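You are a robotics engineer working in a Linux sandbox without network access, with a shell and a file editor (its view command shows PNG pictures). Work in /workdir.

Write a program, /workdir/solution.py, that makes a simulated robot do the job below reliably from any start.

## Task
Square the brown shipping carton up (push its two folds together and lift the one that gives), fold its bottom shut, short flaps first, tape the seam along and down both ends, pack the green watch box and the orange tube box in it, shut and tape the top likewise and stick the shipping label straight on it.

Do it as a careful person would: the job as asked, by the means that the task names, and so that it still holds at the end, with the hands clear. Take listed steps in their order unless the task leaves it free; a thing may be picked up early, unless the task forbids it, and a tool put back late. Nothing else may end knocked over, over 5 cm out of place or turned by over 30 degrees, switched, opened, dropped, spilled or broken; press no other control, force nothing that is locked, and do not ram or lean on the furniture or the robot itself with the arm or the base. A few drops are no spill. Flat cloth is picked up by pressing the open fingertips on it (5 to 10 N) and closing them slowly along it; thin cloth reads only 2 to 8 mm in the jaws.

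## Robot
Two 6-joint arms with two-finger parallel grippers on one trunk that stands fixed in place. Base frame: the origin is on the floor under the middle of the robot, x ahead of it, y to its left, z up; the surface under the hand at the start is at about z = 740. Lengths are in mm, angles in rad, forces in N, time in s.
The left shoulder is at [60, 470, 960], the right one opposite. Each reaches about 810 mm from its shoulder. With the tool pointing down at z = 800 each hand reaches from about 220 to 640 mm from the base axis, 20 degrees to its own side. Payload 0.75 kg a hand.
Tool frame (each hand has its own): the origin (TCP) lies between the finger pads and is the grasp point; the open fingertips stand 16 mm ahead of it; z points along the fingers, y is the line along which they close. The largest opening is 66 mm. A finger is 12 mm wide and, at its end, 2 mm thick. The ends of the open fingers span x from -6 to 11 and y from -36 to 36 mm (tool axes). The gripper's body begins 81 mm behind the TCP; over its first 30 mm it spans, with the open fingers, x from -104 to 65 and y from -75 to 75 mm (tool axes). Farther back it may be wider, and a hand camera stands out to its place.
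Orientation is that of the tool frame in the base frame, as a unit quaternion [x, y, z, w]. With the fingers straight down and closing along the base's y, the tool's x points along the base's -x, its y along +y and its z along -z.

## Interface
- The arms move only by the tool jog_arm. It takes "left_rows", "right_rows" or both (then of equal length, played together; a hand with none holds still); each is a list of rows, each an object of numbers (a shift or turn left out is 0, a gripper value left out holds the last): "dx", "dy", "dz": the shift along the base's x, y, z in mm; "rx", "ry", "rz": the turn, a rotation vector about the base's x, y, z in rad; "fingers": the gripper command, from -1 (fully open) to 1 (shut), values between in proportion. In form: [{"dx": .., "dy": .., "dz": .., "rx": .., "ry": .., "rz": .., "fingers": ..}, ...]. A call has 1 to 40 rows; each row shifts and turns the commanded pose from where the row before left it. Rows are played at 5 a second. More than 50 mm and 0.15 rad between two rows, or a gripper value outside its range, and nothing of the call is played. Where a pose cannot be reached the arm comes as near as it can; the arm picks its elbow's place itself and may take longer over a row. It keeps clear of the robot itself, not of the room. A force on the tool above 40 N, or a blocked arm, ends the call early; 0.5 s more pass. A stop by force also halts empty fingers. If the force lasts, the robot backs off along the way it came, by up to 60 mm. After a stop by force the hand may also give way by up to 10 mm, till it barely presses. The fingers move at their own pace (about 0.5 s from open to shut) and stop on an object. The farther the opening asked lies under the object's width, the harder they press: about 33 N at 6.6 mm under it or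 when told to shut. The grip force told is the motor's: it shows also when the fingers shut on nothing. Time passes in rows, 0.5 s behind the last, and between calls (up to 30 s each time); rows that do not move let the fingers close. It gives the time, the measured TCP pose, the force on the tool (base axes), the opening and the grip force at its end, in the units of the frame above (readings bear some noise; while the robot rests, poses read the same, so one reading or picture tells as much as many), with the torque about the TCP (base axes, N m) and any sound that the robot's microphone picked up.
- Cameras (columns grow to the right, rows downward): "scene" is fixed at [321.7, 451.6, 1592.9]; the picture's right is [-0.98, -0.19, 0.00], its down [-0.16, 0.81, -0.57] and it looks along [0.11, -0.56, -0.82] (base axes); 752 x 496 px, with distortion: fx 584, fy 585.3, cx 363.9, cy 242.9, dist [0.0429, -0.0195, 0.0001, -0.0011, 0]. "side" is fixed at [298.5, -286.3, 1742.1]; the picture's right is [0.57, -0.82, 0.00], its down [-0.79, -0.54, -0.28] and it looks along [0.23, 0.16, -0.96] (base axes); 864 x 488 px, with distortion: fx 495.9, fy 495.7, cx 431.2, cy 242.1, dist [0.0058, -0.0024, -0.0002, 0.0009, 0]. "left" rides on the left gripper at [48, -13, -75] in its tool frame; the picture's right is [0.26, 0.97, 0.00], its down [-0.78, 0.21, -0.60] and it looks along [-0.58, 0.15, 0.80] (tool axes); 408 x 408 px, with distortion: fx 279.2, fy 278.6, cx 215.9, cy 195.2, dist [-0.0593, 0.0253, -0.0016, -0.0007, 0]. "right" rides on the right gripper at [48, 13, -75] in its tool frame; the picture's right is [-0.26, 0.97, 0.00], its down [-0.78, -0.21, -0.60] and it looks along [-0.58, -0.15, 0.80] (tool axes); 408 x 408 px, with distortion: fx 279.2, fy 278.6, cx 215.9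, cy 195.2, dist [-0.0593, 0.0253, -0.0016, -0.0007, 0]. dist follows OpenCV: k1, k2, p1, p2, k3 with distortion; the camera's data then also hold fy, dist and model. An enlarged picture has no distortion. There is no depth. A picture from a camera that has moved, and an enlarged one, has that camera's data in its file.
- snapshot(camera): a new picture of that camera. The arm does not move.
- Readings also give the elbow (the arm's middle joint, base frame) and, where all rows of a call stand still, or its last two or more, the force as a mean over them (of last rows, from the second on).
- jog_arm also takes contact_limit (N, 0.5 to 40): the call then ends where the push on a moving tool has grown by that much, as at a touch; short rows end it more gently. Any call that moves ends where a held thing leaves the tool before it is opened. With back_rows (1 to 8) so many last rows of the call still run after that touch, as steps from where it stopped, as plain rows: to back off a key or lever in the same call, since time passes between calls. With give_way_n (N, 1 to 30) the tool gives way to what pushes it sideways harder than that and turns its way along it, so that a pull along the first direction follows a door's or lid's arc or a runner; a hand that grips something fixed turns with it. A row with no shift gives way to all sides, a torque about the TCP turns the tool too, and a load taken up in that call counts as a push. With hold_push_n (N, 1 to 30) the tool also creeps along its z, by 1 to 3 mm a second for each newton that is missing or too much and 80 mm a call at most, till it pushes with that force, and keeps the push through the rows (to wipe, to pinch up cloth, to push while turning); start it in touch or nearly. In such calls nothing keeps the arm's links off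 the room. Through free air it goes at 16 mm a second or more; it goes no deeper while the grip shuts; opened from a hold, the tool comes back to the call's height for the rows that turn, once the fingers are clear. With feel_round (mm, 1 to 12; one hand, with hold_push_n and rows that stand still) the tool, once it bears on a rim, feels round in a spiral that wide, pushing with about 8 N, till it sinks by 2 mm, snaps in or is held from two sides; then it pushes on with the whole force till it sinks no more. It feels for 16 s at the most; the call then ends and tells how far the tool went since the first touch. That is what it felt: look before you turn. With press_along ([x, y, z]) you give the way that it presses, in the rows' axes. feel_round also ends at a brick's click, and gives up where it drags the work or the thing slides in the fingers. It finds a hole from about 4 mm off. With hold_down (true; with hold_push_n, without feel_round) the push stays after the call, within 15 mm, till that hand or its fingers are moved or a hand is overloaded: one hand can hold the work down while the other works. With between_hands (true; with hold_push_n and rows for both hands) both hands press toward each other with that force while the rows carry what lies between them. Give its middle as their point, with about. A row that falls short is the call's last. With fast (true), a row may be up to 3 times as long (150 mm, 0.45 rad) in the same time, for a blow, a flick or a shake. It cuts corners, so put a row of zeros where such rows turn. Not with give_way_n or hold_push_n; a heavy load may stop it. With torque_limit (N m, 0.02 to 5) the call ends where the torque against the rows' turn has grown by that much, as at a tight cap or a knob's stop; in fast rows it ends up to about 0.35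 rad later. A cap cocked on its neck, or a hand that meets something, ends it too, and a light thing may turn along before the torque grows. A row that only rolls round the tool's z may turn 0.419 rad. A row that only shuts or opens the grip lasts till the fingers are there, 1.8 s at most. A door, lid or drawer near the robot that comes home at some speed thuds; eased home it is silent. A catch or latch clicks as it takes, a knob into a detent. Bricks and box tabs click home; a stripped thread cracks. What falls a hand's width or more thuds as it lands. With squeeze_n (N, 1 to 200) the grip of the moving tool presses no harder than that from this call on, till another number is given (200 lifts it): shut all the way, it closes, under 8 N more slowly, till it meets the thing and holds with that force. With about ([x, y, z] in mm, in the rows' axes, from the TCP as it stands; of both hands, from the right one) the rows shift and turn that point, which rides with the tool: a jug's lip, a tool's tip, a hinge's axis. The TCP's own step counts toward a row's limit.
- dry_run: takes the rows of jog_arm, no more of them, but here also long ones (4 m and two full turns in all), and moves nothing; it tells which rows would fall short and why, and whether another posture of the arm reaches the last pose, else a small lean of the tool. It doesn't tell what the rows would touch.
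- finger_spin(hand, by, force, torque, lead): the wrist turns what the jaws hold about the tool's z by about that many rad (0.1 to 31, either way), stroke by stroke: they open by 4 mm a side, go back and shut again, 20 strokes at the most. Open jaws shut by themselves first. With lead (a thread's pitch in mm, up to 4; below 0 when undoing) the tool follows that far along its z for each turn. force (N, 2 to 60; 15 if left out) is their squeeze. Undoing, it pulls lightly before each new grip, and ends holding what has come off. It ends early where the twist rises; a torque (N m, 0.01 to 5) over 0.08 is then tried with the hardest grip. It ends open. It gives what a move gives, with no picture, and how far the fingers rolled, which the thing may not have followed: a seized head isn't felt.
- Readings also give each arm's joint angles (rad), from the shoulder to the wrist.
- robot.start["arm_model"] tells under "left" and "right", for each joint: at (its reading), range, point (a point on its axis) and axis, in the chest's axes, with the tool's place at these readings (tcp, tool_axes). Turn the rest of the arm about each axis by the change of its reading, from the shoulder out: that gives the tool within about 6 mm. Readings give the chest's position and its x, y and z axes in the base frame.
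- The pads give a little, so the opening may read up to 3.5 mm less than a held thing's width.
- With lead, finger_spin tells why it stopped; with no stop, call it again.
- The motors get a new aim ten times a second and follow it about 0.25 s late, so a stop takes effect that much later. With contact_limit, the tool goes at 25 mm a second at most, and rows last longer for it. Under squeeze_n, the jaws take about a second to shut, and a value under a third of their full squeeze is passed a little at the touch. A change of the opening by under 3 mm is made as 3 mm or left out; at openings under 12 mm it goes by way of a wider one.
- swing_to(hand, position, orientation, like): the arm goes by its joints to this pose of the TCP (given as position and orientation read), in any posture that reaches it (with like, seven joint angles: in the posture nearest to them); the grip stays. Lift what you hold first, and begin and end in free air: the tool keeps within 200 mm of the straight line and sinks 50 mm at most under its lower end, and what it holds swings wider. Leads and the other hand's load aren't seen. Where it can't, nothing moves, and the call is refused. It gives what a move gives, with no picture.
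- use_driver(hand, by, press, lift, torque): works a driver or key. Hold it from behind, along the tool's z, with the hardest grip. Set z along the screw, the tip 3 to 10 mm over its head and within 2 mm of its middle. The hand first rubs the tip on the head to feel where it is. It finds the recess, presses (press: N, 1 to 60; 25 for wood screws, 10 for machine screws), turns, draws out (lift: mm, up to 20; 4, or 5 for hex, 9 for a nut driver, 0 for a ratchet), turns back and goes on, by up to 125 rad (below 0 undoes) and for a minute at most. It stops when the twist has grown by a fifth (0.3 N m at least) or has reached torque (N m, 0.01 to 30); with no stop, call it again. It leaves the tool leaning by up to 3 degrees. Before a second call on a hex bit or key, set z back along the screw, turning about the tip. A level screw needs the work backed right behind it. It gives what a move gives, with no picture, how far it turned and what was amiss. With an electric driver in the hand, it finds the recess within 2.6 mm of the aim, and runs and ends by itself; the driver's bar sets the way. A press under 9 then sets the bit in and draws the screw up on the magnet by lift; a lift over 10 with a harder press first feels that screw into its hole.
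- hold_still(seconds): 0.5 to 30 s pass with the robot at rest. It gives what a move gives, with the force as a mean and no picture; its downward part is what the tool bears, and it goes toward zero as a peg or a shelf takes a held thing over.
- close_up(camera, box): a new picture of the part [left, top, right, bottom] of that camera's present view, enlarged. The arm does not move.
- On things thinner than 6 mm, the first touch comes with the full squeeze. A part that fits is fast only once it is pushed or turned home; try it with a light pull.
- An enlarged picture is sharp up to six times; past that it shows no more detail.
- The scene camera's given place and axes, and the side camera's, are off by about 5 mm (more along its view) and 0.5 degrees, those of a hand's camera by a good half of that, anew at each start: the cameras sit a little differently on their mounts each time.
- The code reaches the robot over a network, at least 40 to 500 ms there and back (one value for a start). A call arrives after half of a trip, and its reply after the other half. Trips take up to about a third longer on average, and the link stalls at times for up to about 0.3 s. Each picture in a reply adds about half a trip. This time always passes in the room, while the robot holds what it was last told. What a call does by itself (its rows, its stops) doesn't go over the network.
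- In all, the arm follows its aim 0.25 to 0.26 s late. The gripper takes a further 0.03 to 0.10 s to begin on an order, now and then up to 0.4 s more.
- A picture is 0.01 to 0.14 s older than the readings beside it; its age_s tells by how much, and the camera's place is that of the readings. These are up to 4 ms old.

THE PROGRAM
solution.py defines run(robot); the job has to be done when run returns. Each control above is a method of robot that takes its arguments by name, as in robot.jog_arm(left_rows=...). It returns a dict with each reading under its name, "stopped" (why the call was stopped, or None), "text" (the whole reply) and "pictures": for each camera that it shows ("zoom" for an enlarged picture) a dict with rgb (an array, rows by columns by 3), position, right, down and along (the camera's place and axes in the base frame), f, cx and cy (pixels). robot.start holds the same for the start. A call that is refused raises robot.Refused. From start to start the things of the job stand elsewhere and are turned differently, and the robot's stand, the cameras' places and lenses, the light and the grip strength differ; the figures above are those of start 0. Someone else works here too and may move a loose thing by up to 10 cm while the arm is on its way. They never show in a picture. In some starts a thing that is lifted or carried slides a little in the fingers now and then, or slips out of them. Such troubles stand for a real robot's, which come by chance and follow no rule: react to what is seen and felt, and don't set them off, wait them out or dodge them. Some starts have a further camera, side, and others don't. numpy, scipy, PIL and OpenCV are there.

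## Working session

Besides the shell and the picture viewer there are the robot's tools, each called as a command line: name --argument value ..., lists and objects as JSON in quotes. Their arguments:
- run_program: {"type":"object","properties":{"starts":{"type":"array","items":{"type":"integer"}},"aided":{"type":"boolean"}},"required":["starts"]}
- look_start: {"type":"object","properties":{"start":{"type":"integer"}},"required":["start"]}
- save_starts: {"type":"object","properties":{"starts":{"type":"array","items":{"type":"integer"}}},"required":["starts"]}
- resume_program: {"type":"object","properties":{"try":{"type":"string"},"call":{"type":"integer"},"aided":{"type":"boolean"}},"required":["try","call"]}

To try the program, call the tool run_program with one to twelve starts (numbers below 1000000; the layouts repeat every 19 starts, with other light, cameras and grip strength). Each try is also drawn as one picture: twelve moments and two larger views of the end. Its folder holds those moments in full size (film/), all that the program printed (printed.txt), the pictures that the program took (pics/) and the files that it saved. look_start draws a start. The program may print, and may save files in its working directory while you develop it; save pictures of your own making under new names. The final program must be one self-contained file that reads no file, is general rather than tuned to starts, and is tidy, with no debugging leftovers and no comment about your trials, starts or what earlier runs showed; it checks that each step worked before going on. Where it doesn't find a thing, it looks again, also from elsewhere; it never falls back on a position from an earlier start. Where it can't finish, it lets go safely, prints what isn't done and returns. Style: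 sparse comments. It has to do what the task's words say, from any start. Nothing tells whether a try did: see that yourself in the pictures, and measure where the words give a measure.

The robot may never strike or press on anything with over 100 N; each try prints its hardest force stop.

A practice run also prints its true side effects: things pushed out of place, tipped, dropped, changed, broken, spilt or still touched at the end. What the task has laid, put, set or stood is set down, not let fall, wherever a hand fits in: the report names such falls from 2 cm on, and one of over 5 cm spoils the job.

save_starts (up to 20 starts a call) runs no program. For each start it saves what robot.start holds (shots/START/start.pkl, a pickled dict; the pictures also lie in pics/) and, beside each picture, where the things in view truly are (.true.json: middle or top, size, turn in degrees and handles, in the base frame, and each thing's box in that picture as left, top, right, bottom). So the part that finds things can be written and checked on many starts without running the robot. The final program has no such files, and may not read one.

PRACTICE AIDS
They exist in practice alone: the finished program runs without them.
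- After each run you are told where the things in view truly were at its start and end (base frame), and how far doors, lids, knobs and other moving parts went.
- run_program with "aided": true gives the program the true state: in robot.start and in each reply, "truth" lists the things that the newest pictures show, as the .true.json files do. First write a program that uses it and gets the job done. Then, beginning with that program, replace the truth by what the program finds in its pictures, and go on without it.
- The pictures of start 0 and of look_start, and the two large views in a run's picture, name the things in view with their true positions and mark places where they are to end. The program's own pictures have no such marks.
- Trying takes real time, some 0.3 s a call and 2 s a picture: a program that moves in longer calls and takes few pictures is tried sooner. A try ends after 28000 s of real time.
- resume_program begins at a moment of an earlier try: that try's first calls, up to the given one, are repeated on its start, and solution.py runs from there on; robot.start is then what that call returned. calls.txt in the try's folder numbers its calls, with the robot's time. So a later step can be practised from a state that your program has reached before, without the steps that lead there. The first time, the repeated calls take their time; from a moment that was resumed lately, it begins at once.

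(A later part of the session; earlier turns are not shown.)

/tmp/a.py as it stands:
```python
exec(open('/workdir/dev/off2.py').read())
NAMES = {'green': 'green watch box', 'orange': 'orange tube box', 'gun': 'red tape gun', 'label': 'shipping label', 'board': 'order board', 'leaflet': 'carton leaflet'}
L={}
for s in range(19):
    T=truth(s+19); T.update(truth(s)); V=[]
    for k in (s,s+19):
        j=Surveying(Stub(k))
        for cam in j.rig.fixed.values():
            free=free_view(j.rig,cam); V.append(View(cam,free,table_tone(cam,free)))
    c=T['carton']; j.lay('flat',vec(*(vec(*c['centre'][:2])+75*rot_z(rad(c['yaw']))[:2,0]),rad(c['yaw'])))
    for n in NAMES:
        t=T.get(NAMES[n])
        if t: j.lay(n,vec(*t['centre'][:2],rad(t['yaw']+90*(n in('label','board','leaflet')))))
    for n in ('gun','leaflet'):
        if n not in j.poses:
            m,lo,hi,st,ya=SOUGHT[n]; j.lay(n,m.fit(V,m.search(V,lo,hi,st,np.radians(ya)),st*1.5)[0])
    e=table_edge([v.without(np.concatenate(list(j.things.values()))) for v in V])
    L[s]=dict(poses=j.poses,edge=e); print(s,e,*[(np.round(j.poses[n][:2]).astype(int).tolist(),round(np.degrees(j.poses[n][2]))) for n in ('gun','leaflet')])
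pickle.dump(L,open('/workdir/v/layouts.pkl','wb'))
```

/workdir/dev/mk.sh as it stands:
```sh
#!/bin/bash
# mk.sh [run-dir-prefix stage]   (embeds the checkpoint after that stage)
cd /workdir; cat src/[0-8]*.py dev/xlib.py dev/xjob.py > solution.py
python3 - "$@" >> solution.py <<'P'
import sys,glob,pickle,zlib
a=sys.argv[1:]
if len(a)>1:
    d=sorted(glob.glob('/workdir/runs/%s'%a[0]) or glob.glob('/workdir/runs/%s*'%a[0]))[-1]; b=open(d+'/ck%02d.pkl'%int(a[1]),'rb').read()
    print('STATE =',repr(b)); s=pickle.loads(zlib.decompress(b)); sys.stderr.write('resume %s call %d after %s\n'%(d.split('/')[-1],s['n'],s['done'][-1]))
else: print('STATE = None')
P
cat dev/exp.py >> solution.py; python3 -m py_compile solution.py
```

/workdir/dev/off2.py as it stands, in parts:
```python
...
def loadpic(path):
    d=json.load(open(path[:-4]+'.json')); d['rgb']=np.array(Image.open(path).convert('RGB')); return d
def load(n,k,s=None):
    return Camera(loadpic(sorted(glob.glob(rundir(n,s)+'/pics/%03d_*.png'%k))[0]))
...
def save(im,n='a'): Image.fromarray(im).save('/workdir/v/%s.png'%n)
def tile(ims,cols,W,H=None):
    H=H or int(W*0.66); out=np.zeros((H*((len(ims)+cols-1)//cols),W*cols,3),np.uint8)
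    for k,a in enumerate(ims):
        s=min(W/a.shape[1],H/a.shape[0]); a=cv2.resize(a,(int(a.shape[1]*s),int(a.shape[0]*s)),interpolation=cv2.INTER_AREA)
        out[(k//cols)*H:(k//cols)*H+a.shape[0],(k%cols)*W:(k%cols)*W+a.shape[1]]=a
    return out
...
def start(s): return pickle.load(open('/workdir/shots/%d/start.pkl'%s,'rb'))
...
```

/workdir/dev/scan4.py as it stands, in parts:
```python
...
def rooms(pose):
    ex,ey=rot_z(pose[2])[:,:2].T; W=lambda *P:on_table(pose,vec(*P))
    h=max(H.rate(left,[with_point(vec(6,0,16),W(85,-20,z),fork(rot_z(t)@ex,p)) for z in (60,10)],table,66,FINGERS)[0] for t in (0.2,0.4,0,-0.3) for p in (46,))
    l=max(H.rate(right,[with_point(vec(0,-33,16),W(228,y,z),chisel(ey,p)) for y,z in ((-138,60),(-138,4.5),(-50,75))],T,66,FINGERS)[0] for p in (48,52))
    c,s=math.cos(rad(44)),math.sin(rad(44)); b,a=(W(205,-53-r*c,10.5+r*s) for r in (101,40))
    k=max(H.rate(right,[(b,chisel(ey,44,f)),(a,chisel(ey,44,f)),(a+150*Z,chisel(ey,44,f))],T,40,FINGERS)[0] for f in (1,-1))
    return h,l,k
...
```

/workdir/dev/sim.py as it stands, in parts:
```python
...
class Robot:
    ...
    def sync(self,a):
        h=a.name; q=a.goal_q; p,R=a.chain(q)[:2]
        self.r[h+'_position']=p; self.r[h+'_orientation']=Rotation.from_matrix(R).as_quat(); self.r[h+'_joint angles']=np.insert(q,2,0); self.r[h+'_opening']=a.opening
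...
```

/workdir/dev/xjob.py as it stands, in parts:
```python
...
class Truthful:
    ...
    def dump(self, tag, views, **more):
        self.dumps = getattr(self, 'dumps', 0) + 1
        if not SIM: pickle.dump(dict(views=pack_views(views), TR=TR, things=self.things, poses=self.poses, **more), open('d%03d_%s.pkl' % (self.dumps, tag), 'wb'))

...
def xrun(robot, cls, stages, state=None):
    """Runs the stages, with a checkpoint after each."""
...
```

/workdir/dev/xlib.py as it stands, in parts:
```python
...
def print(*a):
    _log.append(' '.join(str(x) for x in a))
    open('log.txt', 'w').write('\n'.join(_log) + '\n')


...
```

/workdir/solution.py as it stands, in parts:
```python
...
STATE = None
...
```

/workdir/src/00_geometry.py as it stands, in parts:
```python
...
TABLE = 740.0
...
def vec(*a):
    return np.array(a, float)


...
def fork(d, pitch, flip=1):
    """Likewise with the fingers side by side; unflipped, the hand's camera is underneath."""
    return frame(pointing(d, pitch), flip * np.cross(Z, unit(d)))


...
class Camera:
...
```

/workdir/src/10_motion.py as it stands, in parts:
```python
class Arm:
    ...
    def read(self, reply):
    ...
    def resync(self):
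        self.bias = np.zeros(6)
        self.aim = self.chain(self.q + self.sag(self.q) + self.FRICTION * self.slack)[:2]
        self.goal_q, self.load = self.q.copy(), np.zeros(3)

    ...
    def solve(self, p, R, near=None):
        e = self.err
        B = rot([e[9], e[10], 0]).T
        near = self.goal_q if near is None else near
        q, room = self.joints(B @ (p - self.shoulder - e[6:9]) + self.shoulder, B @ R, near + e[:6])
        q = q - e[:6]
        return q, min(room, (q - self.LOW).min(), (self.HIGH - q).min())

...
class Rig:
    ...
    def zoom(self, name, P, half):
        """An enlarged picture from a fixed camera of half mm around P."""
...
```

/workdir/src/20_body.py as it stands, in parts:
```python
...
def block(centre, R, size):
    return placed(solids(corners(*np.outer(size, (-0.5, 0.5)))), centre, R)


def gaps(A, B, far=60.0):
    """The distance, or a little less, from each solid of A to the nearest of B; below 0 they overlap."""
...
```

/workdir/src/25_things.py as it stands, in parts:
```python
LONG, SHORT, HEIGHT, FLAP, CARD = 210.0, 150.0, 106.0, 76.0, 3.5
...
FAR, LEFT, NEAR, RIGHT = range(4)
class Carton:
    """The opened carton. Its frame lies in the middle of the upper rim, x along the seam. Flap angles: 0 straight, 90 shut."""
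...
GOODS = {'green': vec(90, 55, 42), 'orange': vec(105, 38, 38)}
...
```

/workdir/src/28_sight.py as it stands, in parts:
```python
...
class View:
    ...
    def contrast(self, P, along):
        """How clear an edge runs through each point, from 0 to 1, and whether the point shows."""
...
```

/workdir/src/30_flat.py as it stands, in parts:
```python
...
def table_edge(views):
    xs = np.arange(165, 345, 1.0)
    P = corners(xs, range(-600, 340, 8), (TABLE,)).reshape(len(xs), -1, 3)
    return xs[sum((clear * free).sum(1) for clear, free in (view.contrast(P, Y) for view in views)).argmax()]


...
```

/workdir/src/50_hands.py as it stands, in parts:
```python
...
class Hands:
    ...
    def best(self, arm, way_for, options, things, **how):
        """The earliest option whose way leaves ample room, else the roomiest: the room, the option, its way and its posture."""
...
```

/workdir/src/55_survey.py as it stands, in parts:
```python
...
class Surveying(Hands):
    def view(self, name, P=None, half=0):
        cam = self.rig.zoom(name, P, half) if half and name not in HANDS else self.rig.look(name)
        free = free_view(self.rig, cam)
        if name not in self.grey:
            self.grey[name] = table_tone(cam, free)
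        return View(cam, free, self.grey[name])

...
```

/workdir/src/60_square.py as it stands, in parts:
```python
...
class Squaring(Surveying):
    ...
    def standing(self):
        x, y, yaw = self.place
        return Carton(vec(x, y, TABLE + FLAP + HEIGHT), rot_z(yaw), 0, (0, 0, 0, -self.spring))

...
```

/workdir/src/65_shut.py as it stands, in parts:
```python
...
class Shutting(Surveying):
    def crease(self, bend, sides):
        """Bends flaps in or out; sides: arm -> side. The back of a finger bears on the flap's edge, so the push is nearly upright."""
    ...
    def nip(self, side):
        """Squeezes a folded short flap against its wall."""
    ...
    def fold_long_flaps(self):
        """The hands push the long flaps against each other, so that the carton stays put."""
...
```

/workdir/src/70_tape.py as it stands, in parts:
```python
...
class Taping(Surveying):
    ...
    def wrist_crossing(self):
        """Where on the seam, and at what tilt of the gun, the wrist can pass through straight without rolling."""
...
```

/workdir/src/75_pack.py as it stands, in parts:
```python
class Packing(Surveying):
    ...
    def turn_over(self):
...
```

```bash
cd /workdir; python3 - <<'E'
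p='src/30_flat.py'; s=open(p).read()
s=s.replace("    return xs[sum((clear * free).sum(1) for clear, free in (view.contrast(P, Y) for view in views)).argmax()]",
"""    score = sum((clear * free).sum(1) for clear, free in (view.contrast(P, Y) for view in views))
    return xs[score > 0.4 * score.max() + 0.6 * score.min()].max() - 2""")
open(p,'w').write(s)
E
python3 /tmp/a.py | cut -d' ' -f1,2 | tr '\n' ';'
cat > dev/exp.py <<'E'
class Job(Truthful, Squaring, Shutting, Taping, Packing, Labelling):
    pass


STAGES = ['survey', 'bring_flat', 'raise_flap', '__setattr__("place", (390, -100, 0.0))', 'pinch_flap', 'open_walls', 'stand_up']


def run(robot):
    xrun(robot, Job, STAGES, STATE)
E
cat > dev/simall <<'E'
#!/bin/bash
# simall "starts" [args]
st=${1:-$(seq 0 18)}; shift
echo $st | tr ' ' '\n' | xargs -P2 -I{} sh -c "OMP_NUM_THREADS=1 python3 /workdir/dev/sim.py {} $* > /tmp/sim_{}.log 2>&1"
E
chmod +x dev/simall; dev/mk.sh; time dev/simall; for s in $(seq 0 18); do echo "$s: $(grep -E 'planned|TROUBLE|Error|choose|end' /tmp/sim_$s.log | sed -E 's/.*choose (.)[a-z]* ([a-z]*) room ([-0-9.]*).*/\2 \3/; s/.*planned \((np.float64\()?([-0-9.]{1,4})[0-9]*\)?, array\(\[(.*)\]\)\)/[\3]/; s/ +/ /g' | tr '\n' ' ')"; done
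```

```text
0 291.0;1 208.0;2 290.0;3 291.0;4 225.0;5 235.0;6 285.0;7 240.0;8 240.0;9 240.0;10 236.0;11 220.0;12 288.0;13 237.0;14 289.0;15 290.0;16 238.0;17 285.0;18 250.0;0: [ 440. , -215. , -1.47] rub 12.0 lever 12.0 hold 12.0 carry 5.3 push 20.0 == end t=105 calls 40 cpu 1 
1: [ 455. , -185. , -1.71] rub 12.0 lever 12.0 hold 12.0 carry 11.9 push 20.0 == end t=104 calls 40 cpu 2 
2: lever 12.0 hold 12.0 carry 8.5 push 20.0 == end t=83 calls 33 cpu 1 
3: [ 470. , -245. , -1.59] rub 12.0 lever 12.0 hold 12.0 carry 20.0 push 20.0 == end t=105 calls 40 cpu 1 
4:  planned (0, None) TROUBLE the flat carton could not be brought within reach 
5: [ 440. , -200. , -1.47] rub 12.0 lever 12.0 hold 12.0 carry 5.1 push 20.0 == end t=99 calls 39 cpu 1 
6: lever 12.0 hold 12.0 carry 20.0 push 20.0 == end t=83 calls 33 cpu 1 
7: [ 455. , -155. , -1.47] rub 12.0 lever 12.0 hold 12.0 carry 15.4 push 20.0 == end t=101 calls 40 cpu 1 
8: [ 455. , -245. , -1.59] rub 12.0 [ 455. , -245. , -1.59] rub 12.0 [ 455. , -245. , -1.59] rub 12.0 lever 12.0 hold 6.9 carry 12.2 push 20.0 == end t=148 calls 56 cpu 9 
9: [ 440. , -185. , -1.47] rub 12.0 lever 11.3 hold 12.0 carry 4.7 push 20.0 == end t=105 calls 40 cpu 1 
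10: [ 440. , -155. , -1.47] rub 12.0 lever 12.0 hold 12.0 carry 5.2 push 20.0 == end t=96 calls 43 cpu 1 
11: [ 440. , -200. , -1.47] rub 12.0 lever 12.0 hold 12.0 carry 5.1 push 20.0 == end t=100 calls 40 cpu 1 
12: lever 12.0 hold 12.0 carry 20.0 push 20.0 == end t=84 calls 33 cpu 1 
13: [ 470. , -185. , -1.47] rub 12.0 lever 12.0 hold 12.0 carry 20.0 push 20.0 == end t=104 calls 40 cpu 1 
14: [ 470. , -230. , -1.59] rub 12.0 lever 12.0 hold 12.0 carry 20.0 push 20.0 == end t=105 calls 40 cpu 1 
15: [ 500. , -230. , -1.59] rub 12.0 lever 12.0 hold 12.0 carry 20.0 push 20.0 == end t=108 calls 41 cpu 1 
16: [ 440. , -140. , -1.47] rub 12.0 lever 12.0 hold 12.0 carry 5.0 push 20.0 == end t=95 calls 43 cpu 1 
17: [ 470. , -215. , -1.47] rub 12.0 lever 12.0 hold 12.0 carry 20.0 push 20.0 == end t=105 calls 40 cpu 1 
18: lever 11.4 hold 12.0 carry 20.0 push 20.0 == end t=86 calls 33 cpu 1 
real	0m16.154s
user	0m29.394s
sys	0m1.007s
```

```bash
cd /workdir; python3 - <<'E'
import pickle
L=pickle.load(open('v/layouts.pkl','rb'))
for s in L: L[s]['edge']=190 if s in (1,4,11) else 235 if s in (5,7,8,9,10,13,16,18) else 285
pickle.dump(L,open('v/layouts.pkl','wb'))
E
cat > dev/exp.py <<'E'
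class Job(Truthful, Squaring, Shutting, Taping, Packing, Labelling):
    def chosen(self, arm, way_for, best):
        self.rooms.append('%s:%.0f' % (way_for.__name__[:4].strip('<'), best[0])) if best[0] < 8 else 0

    def scan(self):
        self.things.pop('flat'); self.poses.pop('flat'); self.spring = 44; self.holding = 12, 1
        things, poses = dict(self.things), dict(self.poses)
        for x in (365, 395):
            if x < self.edge + 105: continue
            for y in (-60, -90, -120, -150, -180):
                self.things, self.poses = dict(things), dict(poses); self.place = x, y, 0.0; self.rooms = []
                T = np.concatenate([s for n, s in things.items() if n != 'table'])
                g = gaps(block(vec(x, y, TABLE + 50), np.eye(3), (217, 157, 90)), T)[0]
                if g < 8: continue
                for name in ('crease(125, {self.right: FAR})', 'nip(FAR)', 'crease(125, {self.right: NEAR})', 'nip(NEAR)', 'crease(55, {self.right: LEFT})', 'fold_long_flaps()', 'wrist_crossing()', 'turn_over()', 'crease(-80, {self.left: LEFT, self.right: RIGHT})',
                             'crease(125, {self.right: FAR})', 'nip(FAR)', 'crease(125, {self.right: NEAR})', 'nip(NEAR)', 'fold_long_flaps()', 'wrist_crossing()'):
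                    if not self.rooms: self.carton = self.standing(); self.rooms = ['']
                    if name.startswith('crease(-'):
                        self.things.pop('bulk', None); self.carton = Carton(vec(x, y, TABLE + HEIGHT + 2), np.eye(3), 0, (0, 0, 0, 0), (90, 90, 90, 90)); self.rooms.append('|')
                    try:
                        r = eval('self.' + name)
                        if name.startswith('wrist'): self.rooms.append('W%.2f/%d/%d' % r[:3])
                        if name.startswith('crease(-'):
                            for n in GOODS: self.things.pop(n)
                    except Trouble as e:
                        self.rooms.append(name[:6] + '!')
                    for a in (self.left, self.right):
                        a.goal_q = a.solve(vec(300, 400 * (1 if a is self.left else -1), 1080), fork(X, 90), vec(0, 0, 1.5, 0, 1.5, 0))[0]; self.rig.robot.robot.sync(a); a.q = a.goal_q.copy(); a.resync()
                print('P', x, y, 'g%d' % g, *self.rooms)


STAGES = ['survey', 'scan']


def run(robot):
    xrun(robot, Job, STAGES, STATE)
E
dev/mk.sh; time dev/simall "0 1 3 4 5 8 11 14 15 17"; for s in 0 1 3 4 5 8 11 14 15 17; do echo "$s:"; grep -E '^P|Error|line' /tmp/sim_$s.log; done
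```

```text
0:
P 395 -60 g31  W0.11/30/38 | W0.02/-60/53
P 395 -90 g60  W0.11/10/38 | W0.05/-75/53
P 395 -120 g60  W0.08/0/38 | W0.06/-80/53
P 395 -150 g60  fold:7 W0.10/-10/38 | W0.07/-85/50
P 395 -180 g60  W0.04/-20/35 | W0.11/-85/47
1:
P 365 -60 g43  W0.10/60/38 | W0.02/-30/53
P 365 -90 g55  W0.12/40/38 | W0.05/-45/53
P 365 -120 g60  W0.08/30/38 | W0.06/-50/53
P 365 -150 g60  fold:6 W0.09/20/38 | W0.07/-55/50
P 365 -180 g60  fold:6 W0.04/10/35 | W0.12/-55/47
P 395 -60 g16  W0.10/30/38 lam:-0 turn_o! | W0.02/-60/53
P 395 -90 g37  W0.12/10/38 lam:-0 turn_o! | W0.05/-75/53
P 395 -120 g60  W0.08/0/38 lam:1 turn_o! | W0.06/-80/53
P 395 -150 g60  fold:7 W0.09/-10/38 | W0.07/-85/50
P 395 -180 g60  W0.04/-20/35 | W0.12/-85/47
3:
P 395 -90 g28  W0.11/10/38 | W0.04/-75/53
P 395 -120 g58  W0.09/0/38 | W0.07/-80/53
P 395 -150 g60  fold:7 W0.10/-15/38 | W0.06/-85/50
P 395 -180 g60  W0.04/-20/35 | W0.11/-85/47
4:
P 365 -180 g26  fold:6 W0.04/10/35 | W0.11/-55/47
P 395 -180 g18  W0.04/-20/35 | W0.11/-85/47
5:
P 365 -60 g60  W0.10/60/38 | W0.02/-30/53
P 365 -90 g60  W0.12/40/38 | W0.05/-45/53
P 365 -120 g60  W0.08/30/38 | W0.06/-50/53
P 365 -150 g60  fold:6 W0.10/20/38 | W0.07/-55/50
P 365 -180 g60  fold:6 W0.04/10/35 | W0.12/-55/47
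P 395 -60 g49  W0.10/30/38 | W0.02/-60/53
P 395 -90 g60  W0.12/10/38 | W0.05/-75/53
P 395 -120 g60  W0.08/0/38 | W0.06/-80/53
P 395 -150 g60  fold:8 W0.10/-10/38 | W0.07/-85/50
P 395 -180 g60  W0.04/-20/35 | W0.12/-85/47
8:
P 365 -120 g33  W0.08/30/38 | W0.06/-50/53
P 365 -150 g60  fold:6 W0.10/15/38 | W0.06/-55/50
P 365 -180 g60  fold:6 W0.04/10/35 | W0.11/-55/47
P 395 -120 g33  W0.08/0/38 | W0.06/-80/53
P 395 -150 g38  fold:8 W0.10/-15/38 | W0.06/-85/50
P 395 -180 g52  W0.04/-20/35 | W0.11/-85/47
11:
P 365 -90 g31  W0.10/40/38 | W0.04/-45/53
P 365 -120 g60  W0.09/30/38 | W0.07/-50/53
P 365 -150 g60  fold:6 W0.09/15/38 | W0.05/-55/50
P 365 -180 g60  fold:6 W0.05/10/35 | W0.10/-55/47
P 395 -90 g31  W0.10/10/38 lam:2 turn_o! | W0.04/-75/53
P 395 -120 g60  W0.09/0/38 lam:2 | W0.07/-80/53
P 395 -150 g60  fold:7 W0.09/-15/38 lam:4 | W0.05/-85/50
P 395 -180 g60  W0.05/-20/35 lam:5 | W0.10/-85/47
14:
P 395 -60 g23  W0.11/30/38 | W0.02/-60/53
P 395 -90 g53  W0.11/10/38 | W0.05/-75/53
P 395 -120 g60  W0.08/0/38 | W0.06/-80/53
P 395 -150 g60  fold:8 W0.10/-10/38 | W0.07/-85/50
P 395 -180 g60  W0.03/-20/35 | W0.11/-85/47
15:
P 395 -60 g11  W0.11/30/38 | W0.02/-60/53
P 395 -90 g41  W0.11/10/38 | W0.05/-75/53
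P 395 -120 g60  W0.08/0/38 | W0.06/-80/53
P 395 -150 g60  fold:8 W0.10/-15/38 | W0.06/-85/50
P 395 -180 g60  W0.04/-20/35 | W0.11/-85/47
17:
P 395 -60 g31  W0.11/30/38 | W0.02/-60/53
P 395 -90 g60  W0.11/10/38 | W0.05/-75/53
P 395 -120 g60  W0.09/0/38 | W0.07/-80/53
P 395 -150 g60  fold:8 W0.10/-15/38 | W0.06/-85/50
P 395 -180 g60  W0.04/-20/35 | W0.11/-85/47
real	1m23.546s
user	2m39.919s
sys	0m0.729s
```

```bash
cd /workdir; grep -E "NOTE|^(taped|near leg|ready)" runs/052*/log.txt | cut -c1-150 | head -20; cat > /tmp/a.py <<'E'
exec(open('/workdir/dev/off2.py').read())
fs=sorted(glob.glob('/workdir/runs/052*/pics/*zoom.png')); print(len(fs))
ims=[loadpic(f)['rgb'] for f in (fs[0],fs[1],fs[-3],fs[-2])]
cam=Camera(start(2)['pictures']['scene']); c2=Camera(start(4)['pictures']['left'])
save(tile(ims,2,760,500))
E
python3 /tmp/a.py
```

```text
ready      t=700 L [  0 -23   2] [-4  2 17] R [147   0 -54] [ 6  3 -4] op 21.8 [388 -60 848] yaw 1 tilt 0 skew 1 [91 86 92 90] [90 90 90 90]
  NOTE heard: rip
  NOTE heard: snap, rip
  NOTE heard: rip
  NOTE heard: rip
  NOTE heard: rip
  NOTE heard: rip
  NOTE heard: rip
  NOTE heard: rip
  NOTE heard: rip
  NOTE heard: rip
  NOTE heard: rip
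  NOTE heard: rip
  NOTE heard: rip
  NOTE heard: rip
near leg   t=739 L [11 48  2] [-1  1 16] R [-111    1  -54] [-4  0 -1] op 21.8 [388 -60 848] yaw 1 tilt 0 skew 1 [91 90 91 90] [90 90 90 90]
  NOTE heard: snap, rip, snap
taped      t=742 L [11 48  2] [-2  1 15] R [-148    5   44] [-1  0 -8] op 21.8 [388 -60 848] yaw 1 tilt 0 skew 1 [91 90 91 90] [90 90 90 90]
taped      t=828 op 0.0 [388 -61 848] yaw 1 tilt 0 skew 1 [91 90 91 90] [90 90 90 90]
14
```

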